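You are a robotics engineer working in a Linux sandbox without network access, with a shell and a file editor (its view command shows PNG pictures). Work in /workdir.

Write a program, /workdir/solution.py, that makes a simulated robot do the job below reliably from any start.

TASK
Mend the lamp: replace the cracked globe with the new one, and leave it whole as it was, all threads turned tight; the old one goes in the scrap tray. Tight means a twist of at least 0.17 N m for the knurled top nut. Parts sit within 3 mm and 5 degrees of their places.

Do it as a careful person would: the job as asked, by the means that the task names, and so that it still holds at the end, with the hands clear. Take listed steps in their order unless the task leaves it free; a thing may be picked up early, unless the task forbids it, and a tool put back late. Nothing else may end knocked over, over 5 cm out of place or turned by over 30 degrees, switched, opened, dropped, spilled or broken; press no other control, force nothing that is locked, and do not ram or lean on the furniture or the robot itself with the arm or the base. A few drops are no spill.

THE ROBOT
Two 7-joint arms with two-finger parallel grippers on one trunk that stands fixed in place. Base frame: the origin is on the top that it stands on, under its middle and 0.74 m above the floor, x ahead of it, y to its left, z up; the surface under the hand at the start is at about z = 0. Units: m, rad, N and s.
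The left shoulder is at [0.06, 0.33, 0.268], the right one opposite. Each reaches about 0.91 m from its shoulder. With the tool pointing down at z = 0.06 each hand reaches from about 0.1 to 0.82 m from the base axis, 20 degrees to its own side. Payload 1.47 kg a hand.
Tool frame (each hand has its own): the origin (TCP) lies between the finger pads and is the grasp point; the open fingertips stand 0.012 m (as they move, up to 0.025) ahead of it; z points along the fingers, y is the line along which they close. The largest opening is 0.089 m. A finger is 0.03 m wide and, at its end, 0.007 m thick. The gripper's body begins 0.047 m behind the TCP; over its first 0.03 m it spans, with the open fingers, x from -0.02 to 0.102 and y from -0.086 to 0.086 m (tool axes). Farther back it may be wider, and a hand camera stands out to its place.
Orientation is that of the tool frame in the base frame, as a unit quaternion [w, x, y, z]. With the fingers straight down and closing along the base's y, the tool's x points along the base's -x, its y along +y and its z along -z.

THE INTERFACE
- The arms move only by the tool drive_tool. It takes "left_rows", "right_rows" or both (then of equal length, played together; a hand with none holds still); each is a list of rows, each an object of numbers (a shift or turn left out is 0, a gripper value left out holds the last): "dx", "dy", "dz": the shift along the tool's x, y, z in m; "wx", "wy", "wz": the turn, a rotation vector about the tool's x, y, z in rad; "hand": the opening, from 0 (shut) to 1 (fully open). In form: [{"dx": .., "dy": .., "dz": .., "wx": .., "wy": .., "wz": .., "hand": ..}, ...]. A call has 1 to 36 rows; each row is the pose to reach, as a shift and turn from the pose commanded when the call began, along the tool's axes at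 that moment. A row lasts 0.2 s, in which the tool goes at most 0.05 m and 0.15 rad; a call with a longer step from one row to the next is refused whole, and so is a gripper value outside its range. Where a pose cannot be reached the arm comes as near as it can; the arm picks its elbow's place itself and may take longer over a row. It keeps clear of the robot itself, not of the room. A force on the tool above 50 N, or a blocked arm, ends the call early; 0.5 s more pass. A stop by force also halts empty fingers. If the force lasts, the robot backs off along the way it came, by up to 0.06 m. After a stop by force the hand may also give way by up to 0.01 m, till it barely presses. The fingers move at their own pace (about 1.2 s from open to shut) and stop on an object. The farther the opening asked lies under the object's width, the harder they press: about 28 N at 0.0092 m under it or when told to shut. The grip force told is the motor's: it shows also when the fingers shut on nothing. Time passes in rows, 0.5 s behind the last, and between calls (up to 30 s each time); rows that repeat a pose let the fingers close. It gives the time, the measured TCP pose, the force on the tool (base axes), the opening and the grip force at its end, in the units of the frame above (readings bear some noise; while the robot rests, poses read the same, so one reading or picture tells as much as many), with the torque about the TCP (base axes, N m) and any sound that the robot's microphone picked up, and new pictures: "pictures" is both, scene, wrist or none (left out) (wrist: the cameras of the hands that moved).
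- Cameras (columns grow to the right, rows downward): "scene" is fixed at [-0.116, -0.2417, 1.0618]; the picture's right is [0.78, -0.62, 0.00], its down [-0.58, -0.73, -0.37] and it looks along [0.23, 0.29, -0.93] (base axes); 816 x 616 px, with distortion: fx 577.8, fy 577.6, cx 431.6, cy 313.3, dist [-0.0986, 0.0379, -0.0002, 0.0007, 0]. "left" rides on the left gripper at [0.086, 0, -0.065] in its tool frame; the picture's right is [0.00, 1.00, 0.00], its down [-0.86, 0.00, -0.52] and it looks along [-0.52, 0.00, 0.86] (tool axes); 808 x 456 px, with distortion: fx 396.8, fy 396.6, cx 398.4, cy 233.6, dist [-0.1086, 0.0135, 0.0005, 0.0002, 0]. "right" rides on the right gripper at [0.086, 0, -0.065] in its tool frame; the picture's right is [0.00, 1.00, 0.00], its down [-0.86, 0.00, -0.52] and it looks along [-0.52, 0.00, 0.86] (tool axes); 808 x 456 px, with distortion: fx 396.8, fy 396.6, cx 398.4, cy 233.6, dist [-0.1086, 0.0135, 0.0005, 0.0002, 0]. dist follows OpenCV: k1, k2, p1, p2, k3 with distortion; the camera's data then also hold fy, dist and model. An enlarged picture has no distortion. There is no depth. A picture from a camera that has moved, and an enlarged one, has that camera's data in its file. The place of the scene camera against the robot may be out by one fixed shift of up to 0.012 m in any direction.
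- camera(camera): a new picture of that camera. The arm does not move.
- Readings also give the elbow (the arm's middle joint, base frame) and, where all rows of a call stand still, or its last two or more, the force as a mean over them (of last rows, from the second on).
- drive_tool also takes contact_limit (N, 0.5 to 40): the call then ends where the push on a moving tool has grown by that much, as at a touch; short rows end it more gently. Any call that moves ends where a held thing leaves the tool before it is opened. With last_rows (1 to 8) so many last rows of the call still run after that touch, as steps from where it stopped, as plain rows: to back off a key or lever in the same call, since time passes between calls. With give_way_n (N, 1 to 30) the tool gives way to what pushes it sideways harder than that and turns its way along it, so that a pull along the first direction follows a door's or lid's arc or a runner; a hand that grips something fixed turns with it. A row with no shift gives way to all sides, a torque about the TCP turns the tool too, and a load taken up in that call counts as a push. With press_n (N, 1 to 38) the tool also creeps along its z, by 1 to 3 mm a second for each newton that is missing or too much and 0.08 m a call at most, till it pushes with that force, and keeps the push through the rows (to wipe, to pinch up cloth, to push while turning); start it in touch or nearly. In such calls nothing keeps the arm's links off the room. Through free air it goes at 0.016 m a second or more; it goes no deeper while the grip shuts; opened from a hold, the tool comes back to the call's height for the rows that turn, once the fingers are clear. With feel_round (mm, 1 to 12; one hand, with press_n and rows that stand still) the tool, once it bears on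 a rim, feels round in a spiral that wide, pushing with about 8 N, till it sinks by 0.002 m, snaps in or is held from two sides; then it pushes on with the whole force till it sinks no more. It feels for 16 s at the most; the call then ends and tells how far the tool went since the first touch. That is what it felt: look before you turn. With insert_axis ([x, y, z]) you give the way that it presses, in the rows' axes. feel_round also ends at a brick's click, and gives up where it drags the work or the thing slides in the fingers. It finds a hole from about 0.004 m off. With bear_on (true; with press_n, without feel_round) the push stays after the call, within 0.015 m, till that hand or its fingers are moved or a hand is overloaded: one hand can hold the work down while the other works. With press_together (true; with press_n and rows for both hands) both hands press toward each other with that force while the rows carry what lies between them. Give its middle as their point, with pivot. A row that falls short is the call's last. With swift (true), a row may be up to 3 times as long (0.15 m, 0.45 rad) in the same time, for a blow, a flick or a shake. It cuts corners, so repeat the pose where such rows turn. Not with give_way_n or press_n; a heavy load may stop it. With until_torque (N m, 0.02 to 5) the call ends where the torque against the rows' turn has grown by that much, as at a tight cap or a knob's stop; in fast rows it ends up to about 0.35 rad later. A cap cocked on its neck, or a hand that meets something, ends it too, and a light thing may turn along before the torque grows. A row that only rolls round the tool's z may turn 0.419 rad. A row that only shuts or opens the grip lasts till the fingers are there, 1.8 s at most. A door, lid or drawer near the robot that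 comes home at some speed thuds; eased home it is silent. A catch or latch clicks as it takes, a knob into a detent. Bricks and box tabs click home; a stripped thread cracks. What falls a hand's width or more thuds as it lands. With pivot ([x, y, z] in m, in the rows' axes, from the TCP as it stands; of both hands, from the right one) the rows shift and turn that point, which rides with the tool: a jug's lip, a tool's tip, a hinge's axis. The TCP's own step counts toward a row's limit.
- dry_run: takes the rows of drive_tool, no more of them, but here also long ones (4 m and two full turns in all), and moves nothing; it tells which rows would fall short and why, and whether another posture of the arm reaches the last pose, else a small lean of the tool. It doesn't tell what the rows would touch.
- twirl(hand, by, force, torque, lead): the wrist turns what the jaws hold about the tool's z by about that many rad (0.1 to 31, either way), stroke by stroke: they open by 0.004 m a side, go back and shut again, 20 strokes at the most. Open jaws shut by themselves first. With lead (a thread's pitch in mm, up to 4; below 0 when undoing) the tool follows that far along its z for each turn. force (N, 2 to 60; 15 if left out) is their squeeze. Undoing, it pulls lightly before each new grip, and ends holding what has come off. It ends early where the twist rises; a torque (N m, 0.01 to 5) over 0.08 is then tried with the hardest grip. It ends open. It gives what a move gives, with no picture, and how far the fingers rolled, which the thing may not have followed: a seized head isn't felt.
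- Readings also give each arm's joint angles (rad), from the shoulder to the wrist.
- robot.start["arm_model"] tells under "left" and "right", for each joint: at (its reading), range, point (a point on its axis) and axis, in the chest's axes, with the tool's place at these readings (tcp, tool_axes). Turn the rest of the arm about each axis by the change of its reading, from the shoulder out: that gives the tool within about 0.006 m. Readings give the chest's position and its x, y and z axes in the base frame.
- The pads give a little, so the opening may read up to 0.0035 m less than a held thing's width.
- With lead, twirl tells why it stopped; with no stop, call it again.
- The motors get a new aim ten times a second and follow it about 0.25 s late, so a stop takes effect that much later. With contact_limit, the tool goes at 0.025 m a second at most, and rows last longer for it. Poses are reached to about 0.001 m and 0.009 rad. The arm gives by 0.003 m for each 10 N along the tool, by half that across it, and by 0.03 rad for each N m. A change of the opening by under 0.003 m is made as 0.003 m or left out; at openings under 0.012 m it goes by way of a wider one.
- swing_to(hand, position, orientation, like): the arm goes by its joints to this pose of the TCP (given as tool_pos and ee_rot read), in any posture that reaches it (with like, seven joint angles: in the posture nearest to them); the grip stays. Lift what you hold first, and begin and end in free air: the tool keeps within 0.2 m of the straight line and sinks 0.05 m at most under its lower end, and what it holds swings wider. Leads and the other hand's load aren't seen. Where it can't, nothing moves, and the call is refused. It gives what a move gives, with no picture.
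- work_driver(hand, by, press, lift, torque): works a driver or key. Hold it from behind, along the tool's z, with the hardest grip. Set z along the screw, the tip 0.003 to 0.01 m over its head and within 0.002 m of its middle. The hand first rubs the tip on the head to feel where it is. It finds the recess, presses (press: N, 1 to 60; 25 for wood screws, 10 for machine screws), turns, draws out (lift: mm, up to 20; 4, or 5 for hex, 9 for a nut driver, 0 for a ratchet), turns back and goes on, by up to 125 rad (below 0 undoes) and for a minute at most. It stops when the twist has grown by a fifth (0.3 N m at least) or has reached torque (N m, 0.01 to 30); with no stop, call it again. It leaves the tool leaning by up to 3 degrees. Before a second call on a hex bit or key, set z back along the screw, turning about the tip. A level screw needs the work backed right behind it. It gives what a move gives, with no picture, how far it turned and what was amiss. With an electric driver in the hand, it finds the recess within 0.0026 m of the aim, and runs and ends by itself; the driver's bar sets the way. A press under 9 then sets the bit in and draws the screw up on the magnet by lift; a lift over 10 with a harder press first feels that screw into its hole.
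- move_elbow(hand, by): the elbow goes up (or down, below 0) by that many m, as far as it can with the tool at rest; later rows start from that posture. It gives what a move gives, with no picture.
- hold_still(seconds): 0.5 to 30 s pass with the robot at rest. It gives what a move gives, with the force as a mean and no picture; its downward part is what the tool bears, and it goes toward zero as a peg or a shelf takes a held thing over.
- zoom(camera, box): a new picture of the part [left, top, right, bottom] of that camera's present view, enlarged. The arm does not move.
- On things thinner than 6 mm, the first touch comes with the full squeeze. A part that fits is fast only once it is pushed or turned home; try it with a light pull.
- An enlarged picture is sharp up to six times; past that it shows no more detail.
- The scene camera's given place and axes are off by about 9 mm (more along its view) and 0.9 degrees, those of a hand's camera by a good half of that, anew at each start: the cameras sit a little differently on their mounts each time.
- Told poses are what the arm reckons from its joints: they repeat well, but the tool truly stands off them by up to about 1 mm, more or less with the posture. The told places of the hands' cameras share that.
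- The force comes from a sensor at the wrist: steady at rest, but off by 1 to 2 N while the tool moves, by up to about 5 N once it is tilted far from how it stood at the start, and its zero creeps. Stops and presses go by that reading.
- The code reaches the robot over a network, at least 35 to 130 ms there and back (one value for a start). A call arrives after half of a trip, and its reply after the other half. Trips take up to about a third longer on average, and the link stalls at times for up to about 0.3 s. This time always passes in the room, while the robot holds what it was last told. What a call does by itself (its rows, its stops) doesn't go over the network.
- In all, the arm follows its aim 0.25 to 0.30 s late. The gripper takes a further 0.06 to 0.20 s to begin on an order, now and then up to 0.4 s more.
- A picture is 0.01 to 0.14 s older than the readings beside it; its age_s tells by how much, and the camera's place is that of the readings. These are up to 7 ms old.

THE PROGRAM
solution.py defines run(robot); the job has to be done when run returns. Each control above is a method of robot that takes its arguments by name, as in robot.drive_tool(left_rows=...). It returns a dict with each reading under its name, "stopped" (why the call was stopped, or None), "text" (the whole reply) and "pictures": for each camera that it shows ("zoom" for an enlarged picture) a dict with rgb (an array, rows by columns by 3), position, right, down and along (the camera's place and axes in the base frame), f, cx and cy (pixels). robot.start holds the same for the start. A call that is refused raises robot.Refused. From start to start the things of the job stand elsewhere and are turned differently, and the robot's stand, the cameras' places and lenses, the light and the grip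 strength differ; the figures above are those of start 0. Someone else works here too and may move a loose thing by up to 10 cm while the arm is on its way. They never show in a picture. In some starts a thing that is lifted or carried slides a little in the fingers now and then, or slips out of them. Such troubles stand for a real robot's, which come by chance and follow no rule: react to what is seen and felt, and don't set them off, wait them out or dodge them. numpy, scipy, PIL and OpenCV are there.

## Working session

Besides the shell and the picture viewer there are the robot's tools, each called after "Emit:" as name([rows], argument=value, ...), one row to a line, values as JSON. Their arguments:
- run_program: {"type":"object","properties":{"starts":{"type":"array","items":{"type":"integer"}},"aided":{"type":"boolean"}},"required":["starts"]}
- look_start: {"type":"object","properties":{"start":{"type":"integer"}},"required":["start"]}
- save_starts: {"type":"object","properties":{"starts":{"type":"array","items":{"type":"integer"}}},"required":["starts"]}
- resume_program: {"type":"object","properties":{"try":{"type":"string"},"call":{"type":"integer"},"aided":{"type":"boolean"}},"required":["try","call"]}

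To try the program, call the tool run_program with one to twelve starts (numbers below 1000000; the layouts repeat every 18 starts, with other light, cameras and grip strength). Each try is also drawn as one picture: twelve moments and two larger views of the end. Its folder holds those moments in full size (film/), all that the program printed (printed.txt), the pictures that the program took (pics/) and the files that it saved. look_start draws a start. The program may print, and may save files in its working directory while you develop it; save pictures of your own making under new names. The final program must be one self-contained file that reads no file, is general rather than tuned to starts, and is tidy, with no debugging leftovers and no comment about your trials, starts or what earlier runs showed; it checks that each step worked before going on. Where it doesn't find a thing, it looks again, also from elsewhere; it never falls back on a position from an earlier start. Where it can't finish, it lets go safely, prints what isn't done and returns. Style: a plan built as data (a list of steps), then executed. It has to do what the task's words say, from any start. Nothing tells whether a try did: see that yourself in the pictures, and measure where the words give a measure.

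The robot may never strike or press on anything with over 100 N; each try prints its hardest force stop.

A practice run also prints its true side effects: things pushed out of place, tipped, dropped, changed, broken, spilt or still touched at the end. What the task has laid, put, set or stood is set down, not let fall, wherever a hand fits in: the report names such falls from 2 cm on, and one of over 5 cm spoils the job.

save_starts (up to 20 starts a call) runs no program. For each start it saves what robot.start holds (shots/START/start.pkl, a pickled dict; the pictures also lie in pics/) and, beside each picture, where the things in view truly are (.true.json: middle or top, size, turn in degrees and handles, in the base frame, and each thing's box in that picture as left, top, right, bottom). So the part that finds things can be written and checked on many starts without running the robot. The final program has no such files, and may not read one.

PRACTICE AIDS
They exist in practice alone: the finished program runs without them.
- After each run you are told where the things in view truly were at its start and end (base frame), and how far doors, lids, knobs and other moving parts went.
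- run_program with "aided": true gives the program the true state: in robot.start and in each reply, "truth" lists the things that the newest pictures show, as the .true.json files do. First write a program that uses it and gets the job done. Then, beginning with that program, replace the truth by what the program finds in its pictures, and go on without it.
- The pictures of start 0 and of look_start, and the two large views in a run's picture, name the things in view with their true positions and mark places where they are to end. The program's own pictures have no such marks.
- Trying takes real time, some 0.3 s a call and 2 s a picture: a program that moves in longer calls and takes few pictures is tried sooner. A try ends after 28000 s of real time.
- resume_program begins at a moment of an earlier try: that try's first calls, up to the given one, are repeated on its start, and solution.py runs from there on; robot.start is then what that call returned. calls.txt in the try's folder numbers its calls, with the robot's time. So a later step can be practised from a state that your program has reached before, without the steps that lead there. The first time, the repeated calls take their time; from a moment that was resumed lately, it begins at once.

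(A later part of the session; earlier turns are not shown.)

View /workdir/dev/sheet0.png

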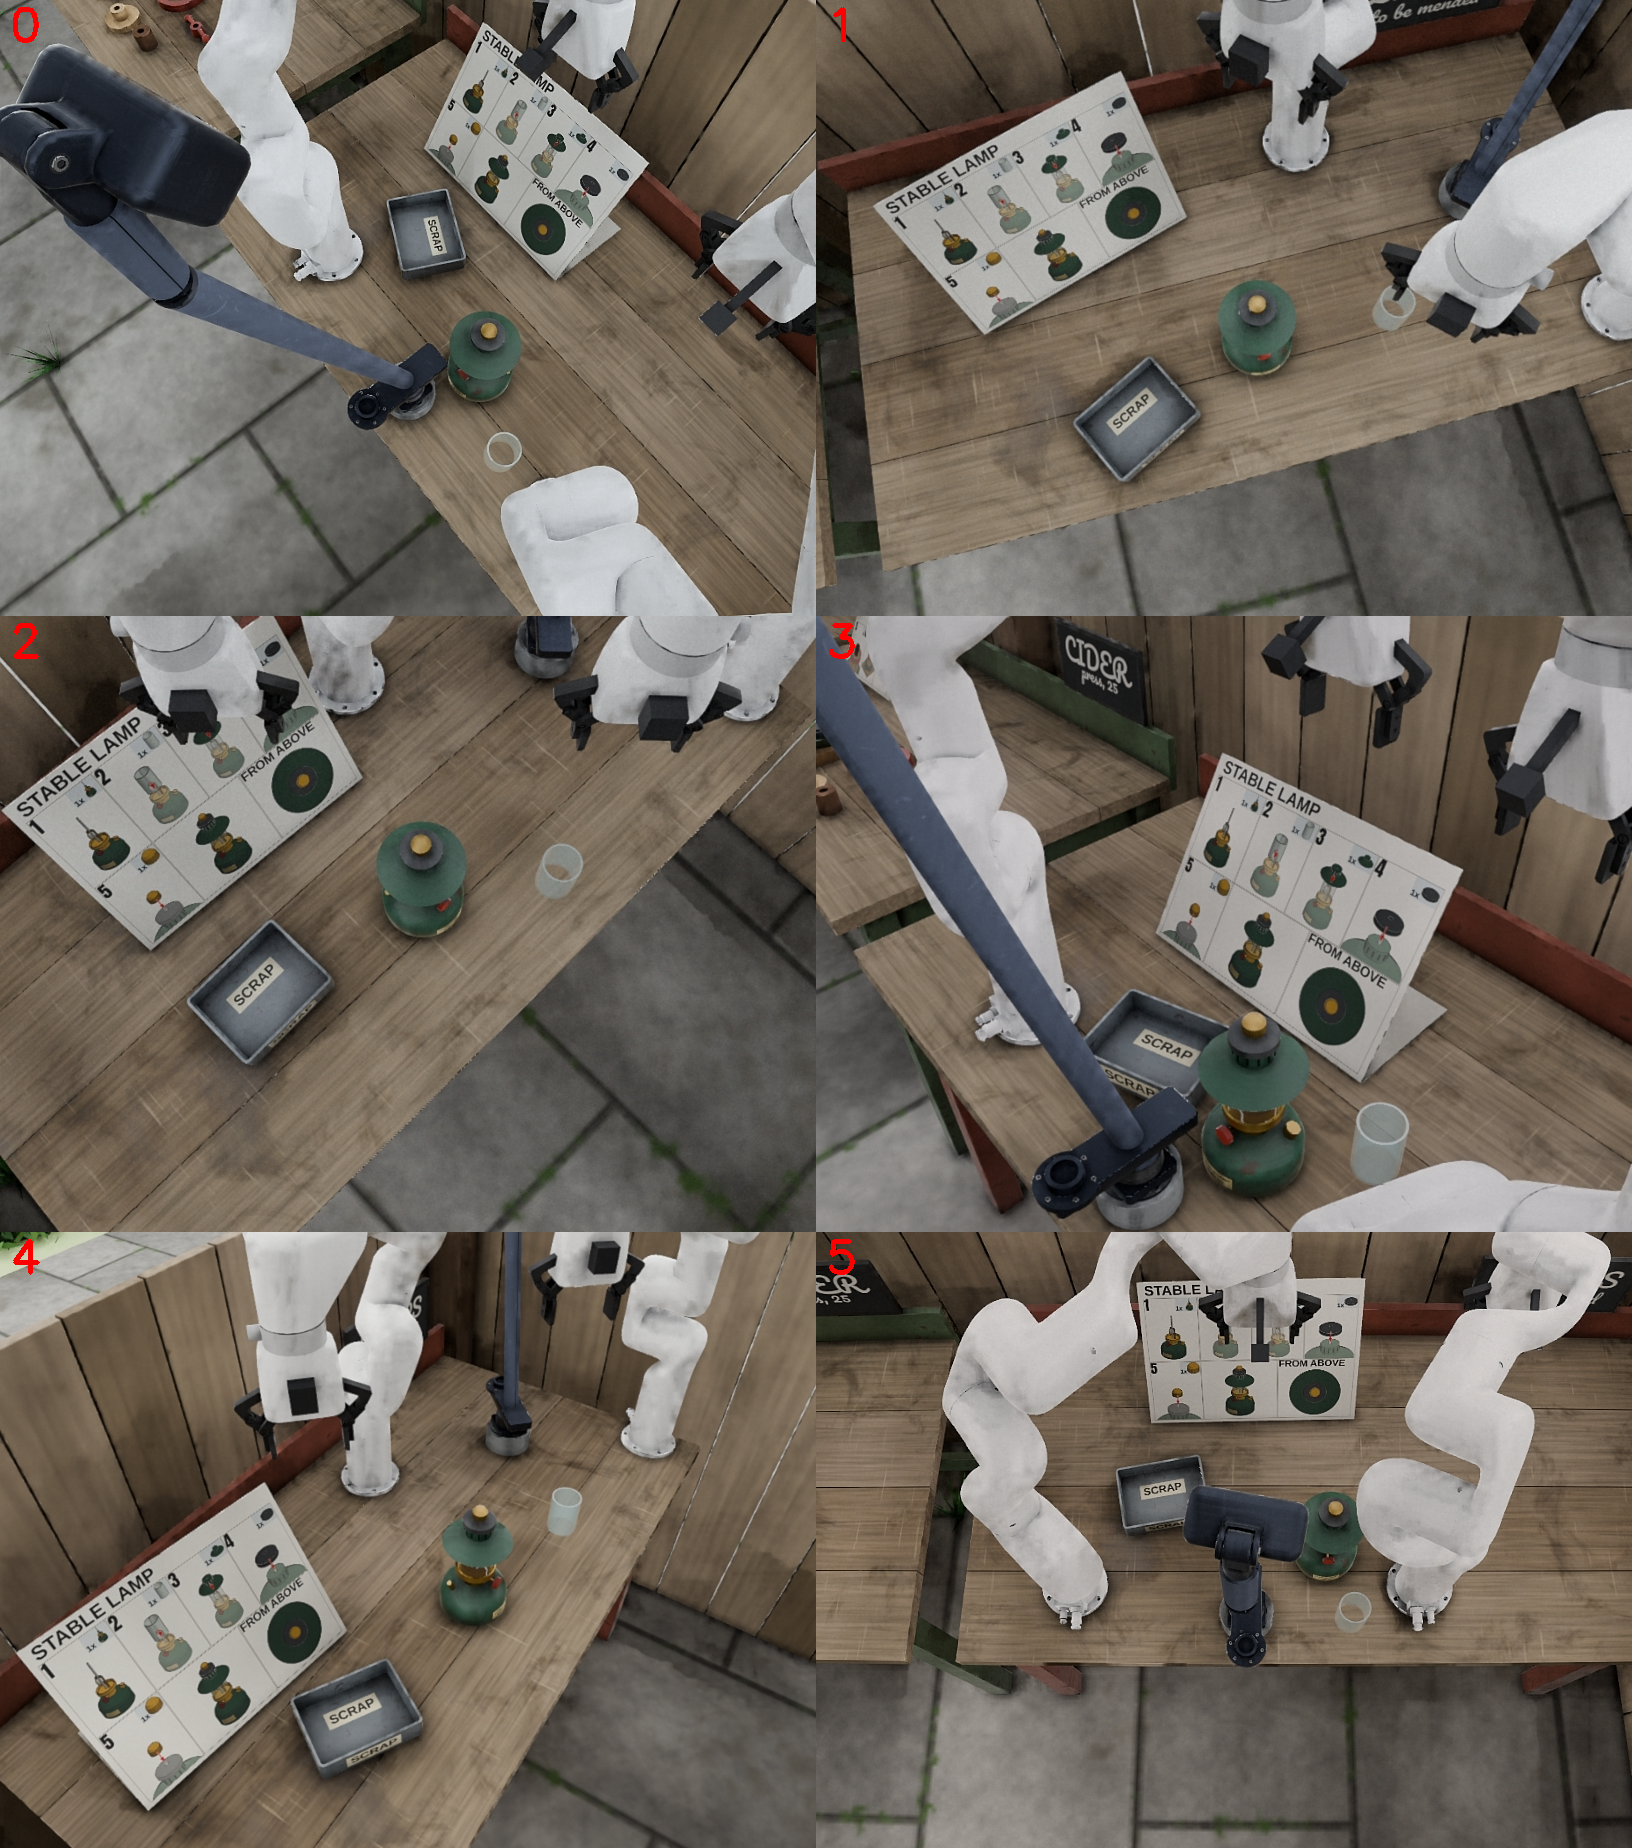

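View /workdir/dev/sheet1.png

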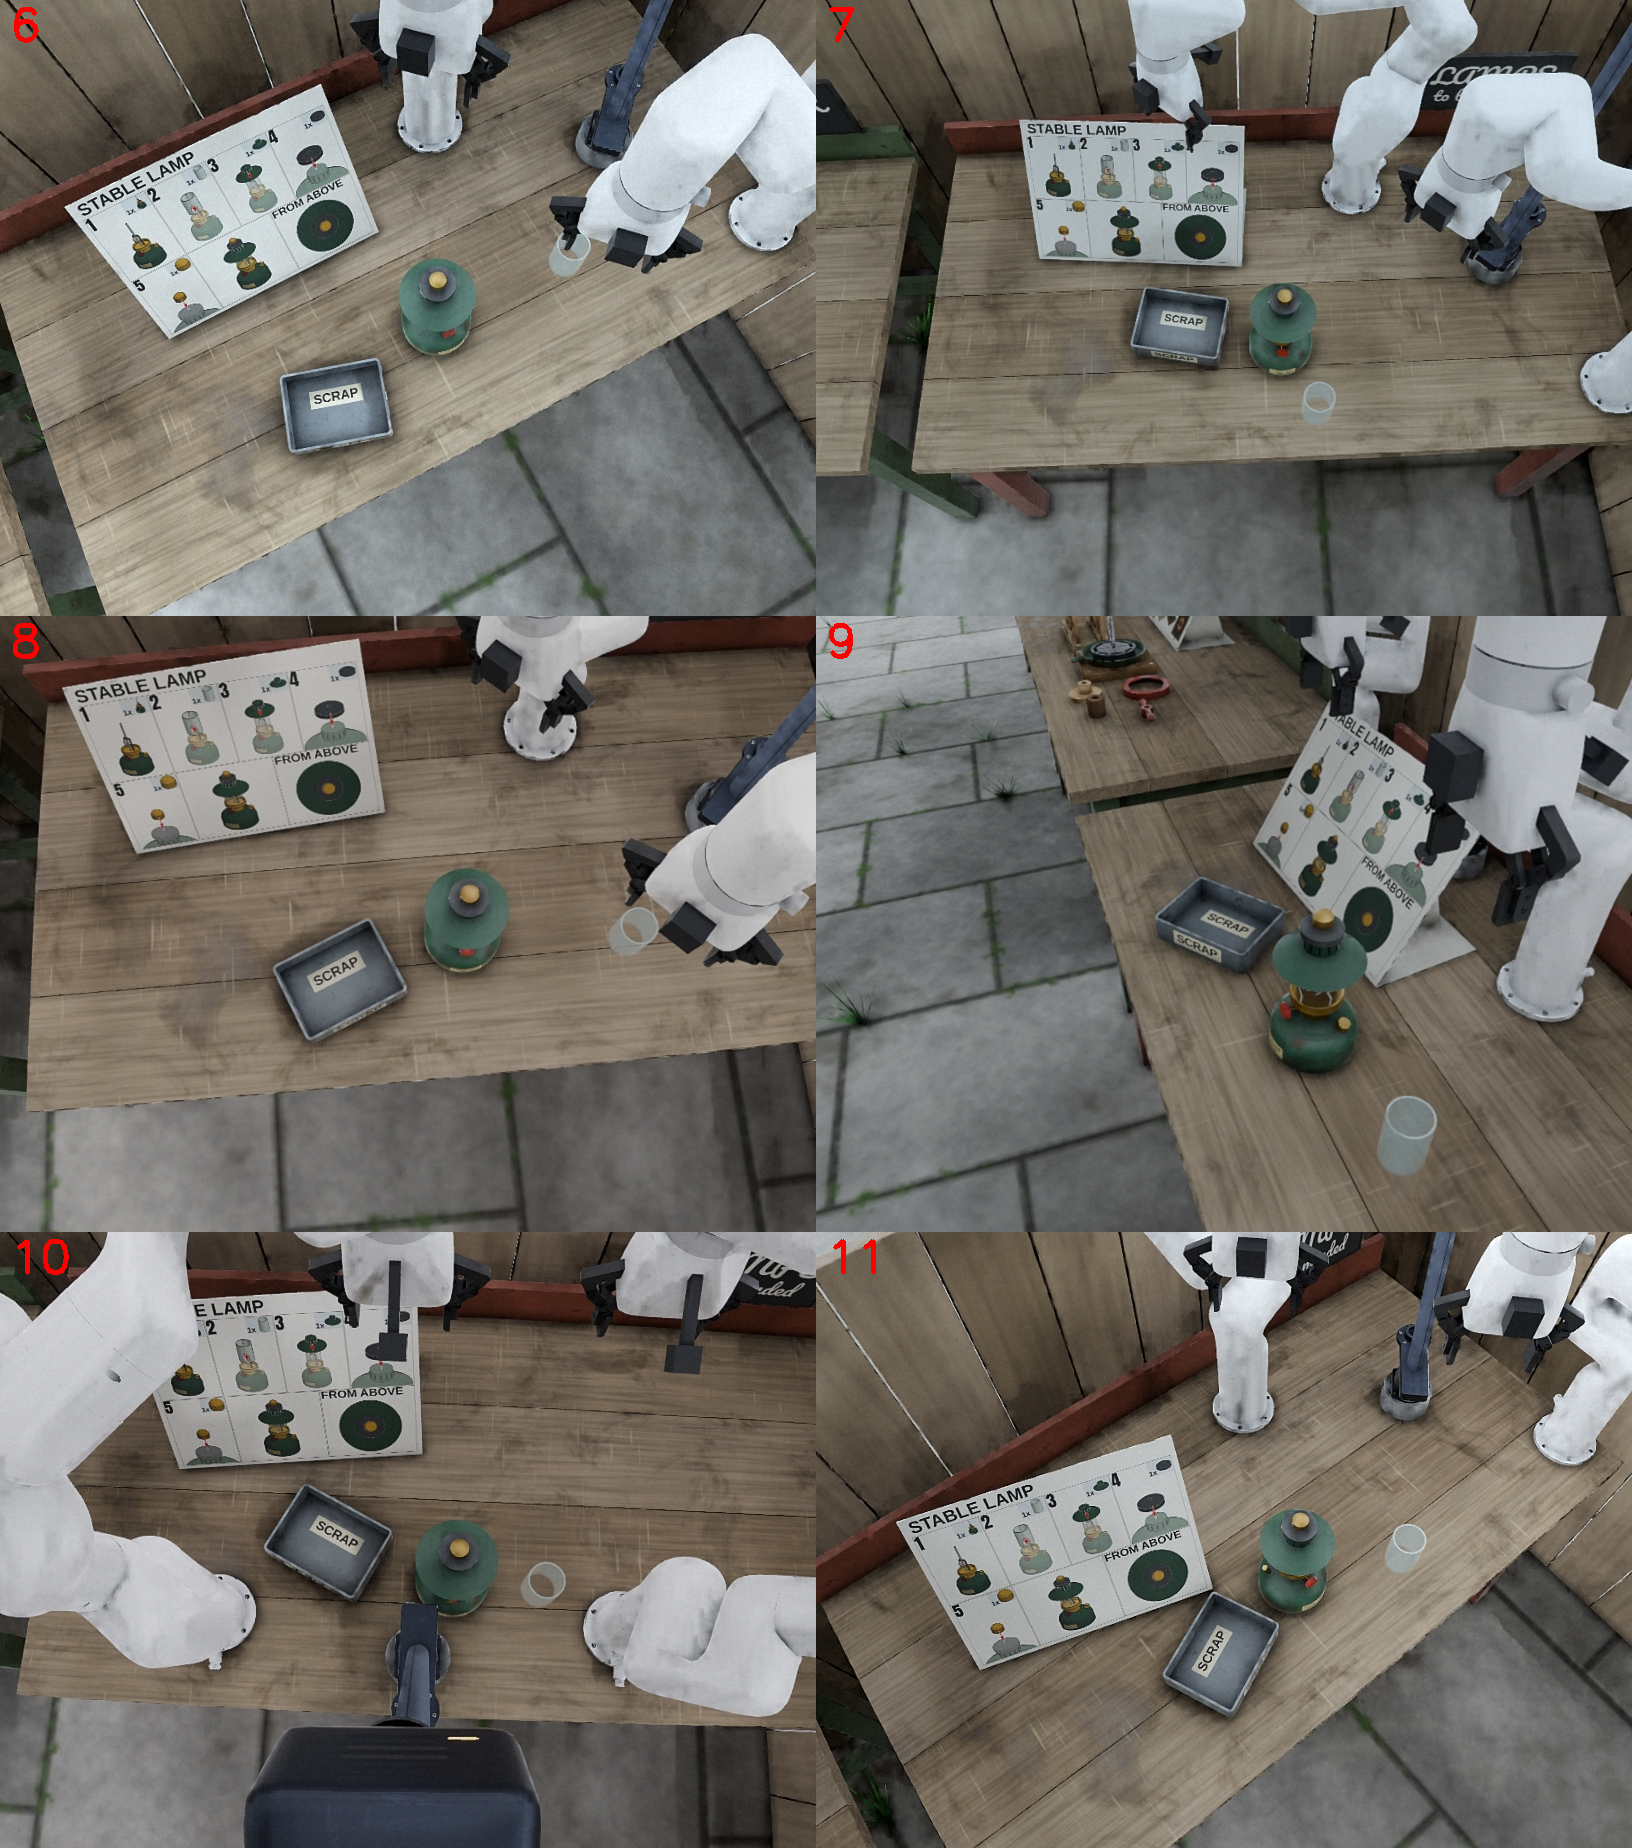

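View /workdir/dev/sheet2.png

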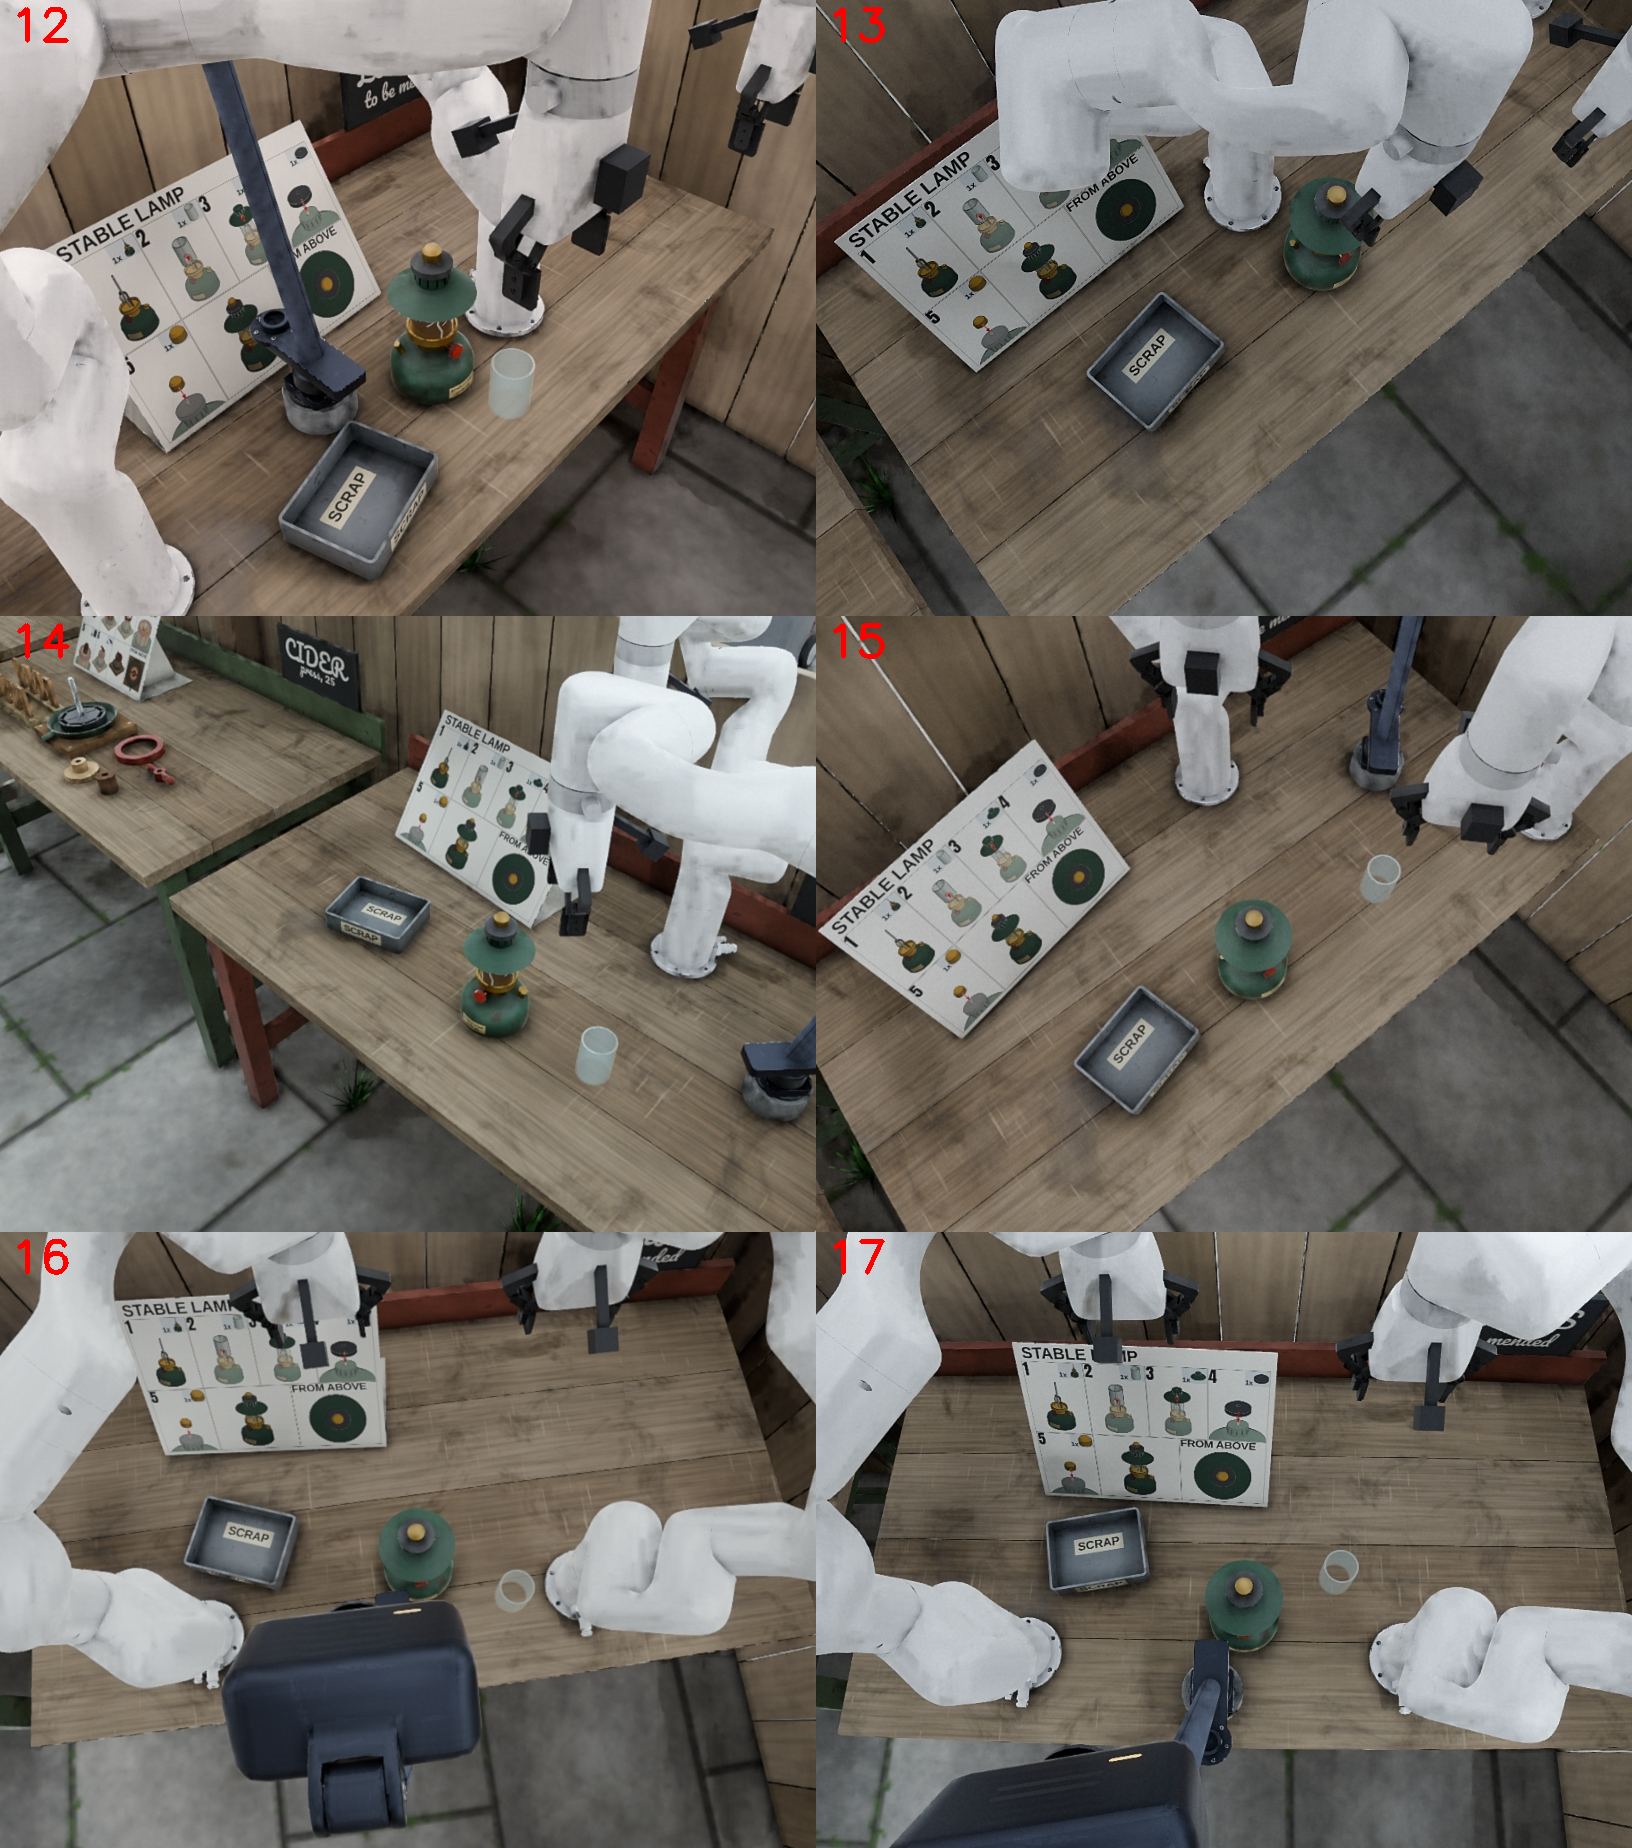

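```bash
cd /workdir && cat > dev/xl.py <<'E'
import numpy as np, pickle, time
from scipy.spatial.transform import Rotation as Rot
def q2R(q): return Rot.from_quat([q[1],q[2],q[3],q[0]]).as_matrix()
def R2q(R):
    x,y,z,w=Rot.from_matrix(R).as_quat(); return [float(w),float(x),float(y),float(z)]
def down(yaw,tilt=0.0):
    """camera side (tool x) points along yaw"""
    c,s=np.cos(yaw),np.sin(yaw)
    R=np.array([[c,s,0],[s,-c,0],[0,0,-1.0]])
    return R@Rot.from_rotvec([0,tilt,0]).as_matrix()
class Arm:
    def __init__(s,robot,side,log):
        s.r=robot; s.side=side; s.last=robot.start; s.sync(robot.start); s.log=log; s.n=0
    def sync(s,rep):
        s.p=np.array(rep[s.side+'_tool_pos'],float); s.R=q2R(rep[s.side+'_ee_rot'])
    def show(s,tag,rep):
        sd=s.side; s.last=rep
        R=q2R(rep[sd+'_ee_rot'])
        print(f"[{tag}] t={rep['time']} p={rep[sd+'_tool_pos']} dp={np.round((np.array(rep[sd+'_tool_pos'])-s.p)*1e3,1)} dR={np.round(Rot.from_matrix(R@s.R.T).as_rotvec(),4)} F={rep[sd+'_ft_force']} T={rep[sd+'_ft_torque']} w={rep[sd+'_grip_width']} g={rep[sd+'_gripper_force']} q={rep[sd+'_joint angles']} stop={rep['stopped']}")
        extra=[l for l in rep['text'].split('\n') if not l.startswith(('left_','right_','chest','time','pictures'))]
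        if extra: print('    >>',extra)
    def rows(s,p,R,step=0.04,turn=0.12,hand=None,tail=0):
        d=s.R.T@(np.array(p)-s.p); w=Rot.from_matrix(s.R.T@R).as_rotvec()
        n=int(max(1,np.ceil(np.linalg.norm(d)/step),np.ceil(np.linalg.norm(w)/turn)))
        out=[]
        for k in list(range(1,n+1))+[n]*tail:
            a=k/n
            row=dict(zip(['dx','dy','dz','wx','wy','wz'],map(float,np.r_[d*a,w*a])))
            if hand is not None: row['hand']=hand
            out.append(row)
        return out
    def move(s,p,R=None,tag='move',step=0.04,turn=0.12,hand=None,tail=0,**kw):
        R=s.R if R is None else R
        rep=s.r.drive_tool(**{s.side+'_rows':s.rows(p,R,step,turn,hand,tail)},**kw)
        s.p=np.array(p,float); s.R=R
        s.show(tag,rep)
        if rep['stopped'] or 'press_n' in kw or 'give_way_n' in kw: s.sync(rep)
        return rep
    def grip(s,hand,tag='grip'):
        rep=s.r.drive_tool(**{s.side+'_rows':[{'hand':hand}]}); s.show(tag,rep); return rep
    def snap(s,tag,cam=None,box=None):
        cam=cam or s.side
        rep=s.r.camera(camera=cam) if box is None else s.r.zoom(camera=cam,box=box)
        pic=list(rep['pictures'].values())[0]
        d=dict(pic); d['tag']=tag; d['cam']=cam; d['box']=box
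        for k in ['tool_pos','ee_rot','grip_width','joint angles']: d[k]=rep.get(s.side+'_'+k, s.last[s.side+'_'+k])
        d['truth']=rep.get('truth')
        pickle.dump(d,open(f'snap_{s.side}_{s.n:02d}_{tag}.pkl','wb')); s.n+=1
        return d
E
cat > dev/ex1.py <<'E'
def run(robot):
    import os
    print(os.getcwd(), os.listdir('.'), os.path.exists('/workdir/dev/xl.py'))
    print(robot.start.get('truth'))
    print([m for m in dir(robot) if not m.startswith('_')])
    a=Arm(robot,'right',[])
    L=np.array([0.438,-0.198,0])
    a.move(L+[0,0,0.40],down(np.pi),'above')
    a.move(L+[0,0,0.30],down(np.pi),'above2')
    a.snap('top')
    a.move(L+[0,0,0.26],down(np.pi),'above3')
    a.snap('top3')
    d=a.snap('topz',box=[300,200,500,400])
    print({k:(v.shape if k=='rgb' else v) for k,v in d.items()})
    a.move(L+[0,0,0.36],down(np.pi),'above2')
    a.move(L+[-0.16,0,0.33],down(np.pi,-0.3),'side')
    a.move(L+[-0.16,0,0.20],down(np.pi,-0.8),'side')
    a.snap('side')
    a.snap('sidez',box=[250,50,550,400])
    rep=robot.dry_run(right_rows=[{'dx':0.5},{'dx':0.5,'dz':1.0}])
    print(rep['text'], rep.keys())
    a.snap('scenez',cam='scene',box=[340,180,520,340])
E
cat dev/xl.py dev/ex1.py > solution.py
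```

```text
(no output)
```

Emit:
run_program(starts=[2], aided=true)

```text
start 2: the program ran to its end; ended at 10 s after 13 calls; force stops 0; side effects: none; picture: runs/003_start2/film.png
truly, at the start (base frame, m): new globe middle [0.407, 0.001, 0.04], turned 32.0 degrees; lamp shade middle [0.438, -0.198, 0.179], turned 135.0 degrees; vent cowl middle [0.438, -0.198, 0.207], turned 135.0 degrees; knurled top nut middle [0.438, -0.198, 0.224], turned 135.0 degrees; cracked globe middle [0.438, -0.198, 0.134], turned 135.0 degrees; scrap tray top [0.587, -0.428, 0.004], turned 137.0 degrees; lamp leaflet middle [0.31, -0.516, 0.133], turned 133.0 degrees; lamp tank middle [0.438, -0.198, 0.112], turned 135.0 degrees; scrap tray middle [0.587, -0.428, 0.02], turned 137.0 degrees
truly, at the end (base frame, m): new globe middle [0.407, 0.001, 0.04], turned 32.0 degrees; lamp shade middle [0.438, -0.198, 0.179], turned 135.0 degrees; vent cowl middle [0.438, -0.198, 0.207], turned 135.0 degrees; knurled top nut middle [0.438, -0.198, 0.224], turned 135.0 degrees; cracked globe middle [0.438, -0.198, 0.134], turned 135.0 degrees; scrap tray top [0.587, -0.428, 0.004], turned 137.0 degrees; lamp tank middle [0.438, -0.198, 0.112], turned 135.0 degrees; lamp leaflet middle [0.31, -0.516, 0.133], turned 133.0 degrees
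.051, 0.014], 'yaw': 135.0, 'tilt': 0, 'foot_top_z': [0.2, 0.214]}, {'name': 'knurled top nut', 'centre': [0.438, -0.198, 0.224], 'size': [0.025, 0.025, 0.019], 'yaw': 135.0, 'tilt': 0, 'foot_top_z': [0.214, 0.233]}, {'name': 'cracked globe', 'centre': [0.438, -0.198, 0.134], 'size': [0.058, 0.058, 0.08], 'yaw': 135.0, 'tilt': 0, 'foot_top_z': [0.094, 0.174]}, {'name': 'scrap tray', 'top': [0.587, -0.428, 0.004], 'size': [0.16, 0.12], 'yaw': 137.0}, {'name': 'lamp tank', 'centre': [0.438, -0.198, 0.112], 'size': [0.12, 0.12, 0.224], 'yaw': 135.0, 'tilt': 0, 'foot_top_z': [0.0, 0.224]}, {'name': 'scrap tray', 'centre': [0.587, -0.428, 0.02], 'size': [0.17, 0.13, 0.04], 'yaw': 137.0, 'tilt': 0, 'foot_top_z': [0.0, 0.04]}, {'name': 'lamp leaflet', 'centre': [0.31, -0.516, 0.133], 'size': [0.42, 0.193, 0.265], 'yaw': 133.0, 'tilt': 0, 'foot_top_z': [0.0, 0.265]}]}
[above2] t=5.4 p=[0.4374, -0.1988, 0.3607] dp=[-0.6 -0.8  0.7] dR=[-0.    -0.002  0.   ] F=[0.1, 0.3, -0.6] T=[-0.04, 0.01, 0.01] w=0.0888 g=0.0 q=[-1.175, -0.759, 0.997, 1.887, 0.623, 1.7, 2.901] stop=None
    >> ["right joints allow a turn about the tool's z of: [0.698, -6.283]"]
[side] t=7.1 p=[0.2773, -0.1985, 0.3298] dp=[-0.7 -0.5 -0.2] dR=[-0.0003 -0.0073  0.002 ] F=[-0.4, 0.3, 0.2] T=[-0.03, -0.04, -0.01] w=0.0888 g=0.1 q=[-0.649, -1.468, 0.55, 2.513, 0.702, 1.707, 2.861] stop=None
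    >> ["right joints allow a turn about the tool's z of: [0.175, -6.283]"]
[side] t=9.2 p=[0.282, -0.1943, 0.2827] dp=[ 4.   3.7 82.7] dR=[-0.004  0.311 -0.006] F=[-0.8, 0.5, 0.3] T=[-0.06, -0.08, -0.04] w=0.0888 g=0.0 q=[-0.534, -1.758, 0.651, 2.751, 0.859, 1.587, 2.908] stop=stopped in row 4 (right hand): the arm was blocked (forearm on something outside); the commanded pose is now the measured one
    >> ['right hand out of reach, approached as far as the arm can: row 4 (row 4: joint 2, 7 at its end (1 is at the shoulder); short by 0.014 m and 0.052 rad)', "right joints allow a turn about the tool's z of: [0.175, -6.283]", 'the right forearm leant on something, up to 55 N', 'hardest press of base, trunk or arm so far: 50 N', 'stops so far: 1', 'stopped in row 4 (right hand): the arm was blocked (forearm on something outside); the commanded pose is now the measured one']
right hand would fall short: row 1, 2 (row 1: the arm would meet the robot's body; short by 0.459 m and 0.0 rad; no clear posture reaches the last pose from here) dict_keys(['stopped', 'text', 'right hand would fall short', 'truth', 'pictures'])
```

```bash
cd /workdir && ls -R runs/003_start2 | head -60; cut -c1-420 runs/003_start2/printed.txt; cat runs/003_start2/calls.txt | cut -c1-200
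```

```text
runs/003_start2:
calls.txt
film
film.png
pics
printed.txt
snap_right_00_top.pkl
snap_right_01_top3.pkl
snap_right_02_topz.pkl
snap_right_03_side.pkl
snap_right_04_sidez.pkl
snap_right_05_scenez.pkl
solution.py

runs/003_start2/film:
00_0s.png
01_0s.png
02_0s.png
03_5s.png
04_5s.png
05_5s.png
06_5s.png
07_5s.png
08_5s.png
09_10s.png
10_10s.png
11_10s.png

runs/003_start2/pics:
000_left.json
000_left.png
000_right.json
000_right.png
000_scene.json
000_scene.png
003_right.json
003_right.png
005_right.json
005_right.png
006_zoom.json
006_zoom.png
011_right.json
011_right.png
012_zoom.json
012_zoom.png
014_zoom.json
014_zoom.png
/workdir/runs/003_start2 ['.link', 'solution.py', 'printed.txt', 'pics'] True
[{'name': 'new globe', 'centre': [0.407, 0.001, 0.04], 'size': [0.058, 0.058, 0.08], 'yaw': 32.0, 'tilt': 0, 'foot_top_z': [0.0, 0.08]}, {'name': 'lamp shade', 'centre': [0.438, -0.198, 0.179], 'size': [0.118, 0.118, 0.043], 'yaw': 135.0, 'tilt': 0, 'foot_top_z': [0.157, 0.2]}, {'name': 'vent cowl', 'centre': [0.438, -0.198, 0.207], 'size': [0.054, 0.051, 0.014], 'yaw': 135.0, 'tilt': 0, 'foot_top_z': [0.2, 0.214]}, 
['Refused', 'start']
[above] t=1.8 p=[0.4376, -0.1979, 0.4] dp=[-0.4  0.1  0. ] dR=[-0.002  0.002  0.   ] F=[0.2, 0.4, -0.6] T=[-0.04, 0.03, 0.0] w=0.0888 g=0.0 q=[-1.162, -0.663, 0.986, 1.754, 0.548, 1.765, 2.967] stop=None
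    >> ["right joints allow a turn about the tool's z of: [0.698, -6.283]"]
[above2] t=3.1 p=[0.4377, -0.1984, 0.2993] dp=[-0.3 -0.4 -0.7] dR=[0.    0.002 0.   ] F=[-0.4, 0.5, -0.5] T=[-0.05, -0.05, 0.0] w=0.0888 g=0.1 q=[-1.147, -0.813, 1.054, 2.059, 0.684, 1.567, 2.869] stop=None
    >> ["right joints allow a turn about the tool's z of: [0.524, -6.283]"]
[above3] t=4.0 p=[0.4374, -0.1984, 0.2595] dp=[-0.6 -0.4 -0.5] dR=[0.    0.004 0.   ] F=[-0.3, 0.2, -0.2] T=[-0.02, -0.03, 0.01] w=0.0888 g=0.1 q=[-1.138, -0.833, 1.112, 2.155, 0.728, 1.477, 2.852] stop=None
    >> ["right joints allow a turn about the tool's z of: [0.524, -6.283]"]
{'position': array([ 0.3511, -0.1987,  0.3259]), 'right': array([-2.3e-03,  1.0e+00, -2.0e-04]), 'down': array([0.8563, 0.0021, 0.5165]), 'along': array([ 0.5165,  0.001 , -0.8562]), 'f': 881.7, 'cx': 400.3, 'cy': 75.3, 'age_s': 0.027, 'rgb': (455, 808, 3), 'tag': 'topz', 'cam': 'right', 'box': [300, 200, 500, 400], 'tool_pos': [0.4374, -0.1984, 0.2595], 'ee_rot': [-0.002, 0.0, 1.0, 0.0], 'grip_width': 0.0888, 'joint
[above2] t=5.4 p=[0.4374, -0.1988, 0.3607] dp=[-0.6 -0.8  0.7] dR=[-0.    -0.002  0.   ] F=[0.1, 0.3, -0.6] T=[-0.04, 0.01, 0.01] w=0.0888 g=0.0 q=[-1.175, -0.759, 0.997, 1.887, 0.623, 1.7, 2.901] stop=None
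    >> ["right joints allow a turn about the tool's z of: [0.698, -6.283]"]
[side] t=7.1 p=[0.2773, -0.1985, 0.3298] dp=[-0.7 -0.5 -0.2] dR=[-0.0003 -0.0073  0.002 ] F=[-0.4, 0.3, 0.2] T=[-0.03, -0.04, -0.01] w=0.0888 g=0.1 q=[-0.649, -1.468, 0.55, 2.513, 0.702, 1.707, 2.861] stop=None
    >> ["right joints allow a turn about the tool's z of: [0.175, -6.283]"]
[side] t=9.2 p=[0.282, -0.1943, 0.2827] dp=[ 4.   3.7 82.7] dR=[-0.004  0.311 -0.006] F=[-0.8, 0.5, 0.3] T=[-0.06, -0.08, -0.04] w=0.0888 g=0.0 q=[-0.534, -1.758, 0.651, 2.751, 0.859, 1.587, 2.908] stop=stopped in row 4 (right hand): the arm was blocked (forearm on something outside); the commanded pose is now the measured one
    >> ['right hand out of reach, approached as far as the arm can: row 4 (row 4: joint 2, 7 at its end (1 is at the shoulder); short by 0.014 m and 0.052 rad)', "right joints allow a turn about the tool's z of: [0.175, -6.283]", 'the right forearm leant on something, up to 55 N', 'hardest press of base, trunk or arm so far: 50 N', 'stops so far: 1', 'stopped in row 4 (right hand): the arm was blocked (forearm on som
right hand would fall short: row 1, 2 (row 1: the arm would meet the robot's body; short by 0.459 m and 0.0 rad; no clear posture reaches the last pose from here) dict_keys(['stopped', 'text', 'right hand would fall short', 'truth', 'pictures'])
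1 1.8 s drive_tool
2 3.1 s drive_tool
3 3.2 s camera
4 4.0 s drive_tool
5 4.1 s camera
6 4.2 s zoom
7 5.4 s drive_tool
8 7.1 s drive_tool
9 9.2 s drive_tool
10 9.3 s camera
11 9.4 s zoom
12 9.5 s dry_run
13 9.6 s zoom
```

View /workdir/runs/003_start2/film.png

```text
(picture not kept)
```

```bash
cd /workdir && cat > dev/mont.py <<'E'
import sys, cv2, numpy as np, pickle
def load(f):
    if f.endswith('.pkl'): return pickle.load(open(f,'rb'))['rgb'][:,:,::-1].copy()
    return cv2.imread(f)
out=sys.argv[1]; cols=int(sys.argv[2]); sc=float(sys.argv[3]); fs=sys.argv[4:]
ims=[]
for f in fs:
    im=cv2.resize(load(f),None,fx=sc,fy=sc,interpolation=cv2.INTER_AREA)
    cv2.putText(im,'/'.join(f.split('/')[-3:]).replace('pics/','').replace('runs/','')[-40:],(3,12),0,0.42,(0,255,255),1); ims.append(im)
H=max(i.shape[0] for i in ims); W=max(i.shape[1] for i in ims)
rows=(len(ims)+cols-1)//cols
S=np.zeros((rows*H,cols*W,3),np.uint8)
for k,i in enumerate(ims): S[k//cols*H:k//cols*H+i.shape[0],k%cols*W:k%cols*W+i.shape[1]]=i
cv2.imwrite(out,S)
E
P=runs/003_start2/pics; python3 dev/mont.py dev/m.png 2 1 $P/003_right.png $P/005_right.png $P/006_zoom.png $P/012_zoom.png
```

```text
(no output)
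```

View /workdir/dev/m.png

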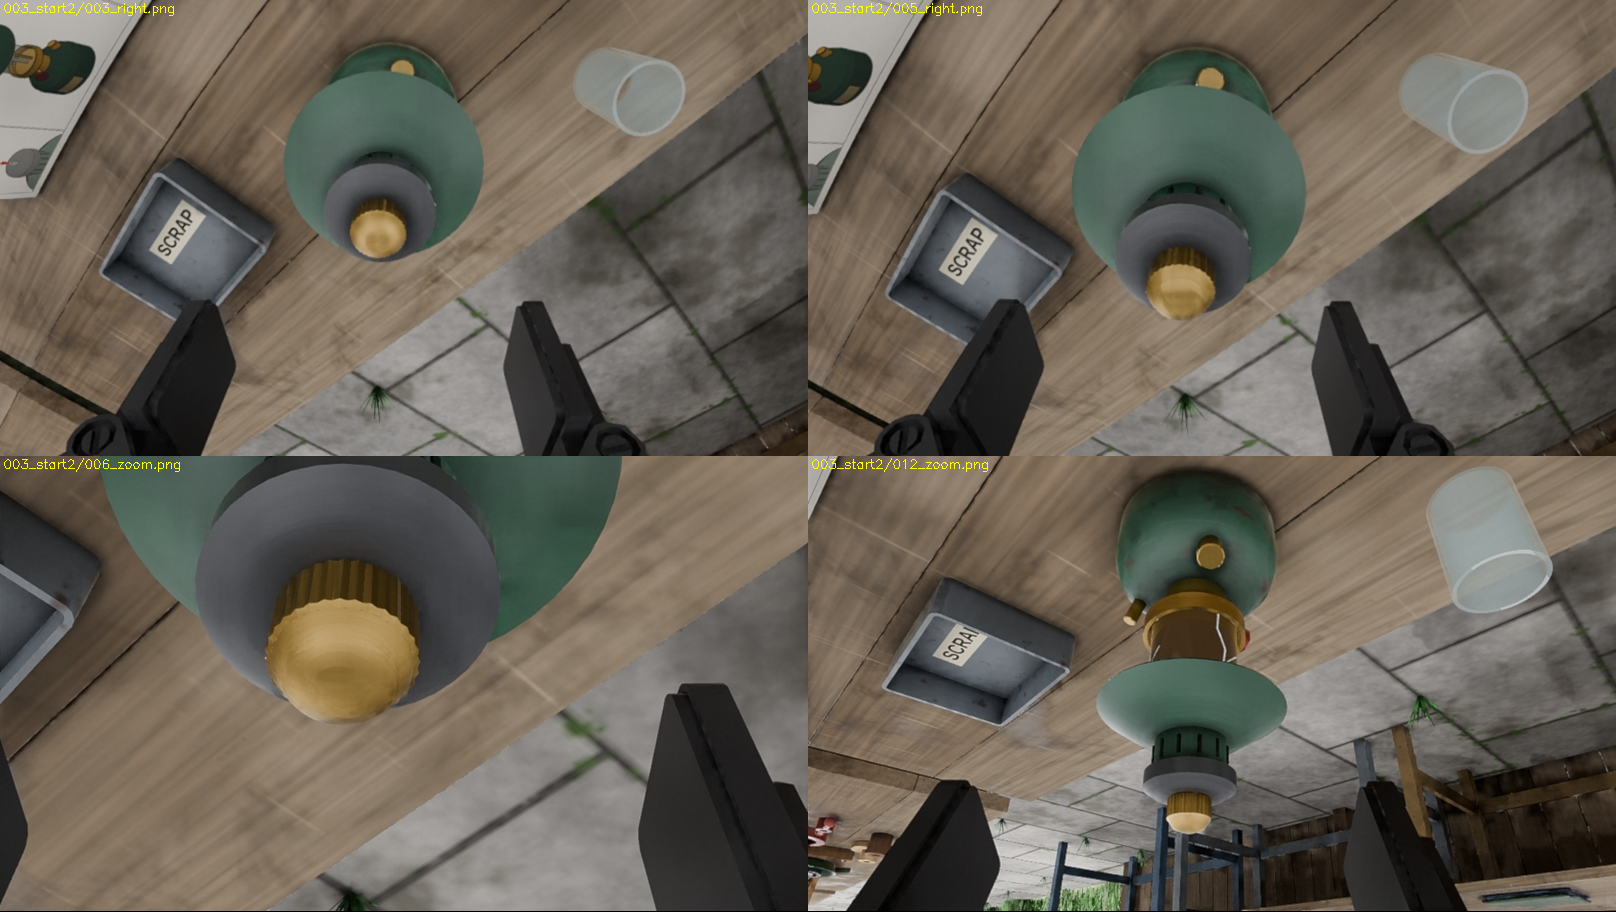

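```bash
cd /workdir && cat >> dev/xl.py <<'E'
def tr(rep,names=None):
    for t in rep.get('truth') or []:
        if names is None or any(n in t['name'] for n in names): print('      T',t['name'],t.get('centre',t.get('top')),t.get('yaw'),t.get('tilt'),t.get('foot_top_z'),{k:v for k,v in t.items() if k not in('name','centre','top','yaw','tilt','foot_top_z','size','box')})
E
cat > dev/ex2.py <<'E'
def run(robot):
    a=Arm(robot,'right',[])
    L=np.array([0.438,-0.198,0])
    Y=np.radians(150)
    a.move(L+[0,0,0.36],down(Y),'above')
    a.move(L+[0,0,0.27],down(Y),'above2',hand=0.5)
    a.move(L+[0,0,0.241],down(Y),'at',step=0.01,tail=2)
    a.snap('nut_open')
    rep=a.grip(0.0)
    a.snap('nut_shut')
    for k in range(6):
        rep=robot.twirl(hand='right',by=-12.0,force=20,lead=-1.5); a.show('twirl',rep); a.sync(rep)
        d=a.snap('tw'); tr(d,['nut'])
        if rep['right_gripper_force']>5: break
    a.move(a.p+[0,0,0.03],tag='lift',step=0.01)
    d=a.snap('lifted'); tr(d,['nut'])
    a.snap('liftedz',box=[300,200,500,400])
E
cat dev/xl.py dev/ex2.py > solution.py
```

```text
(no output)
```

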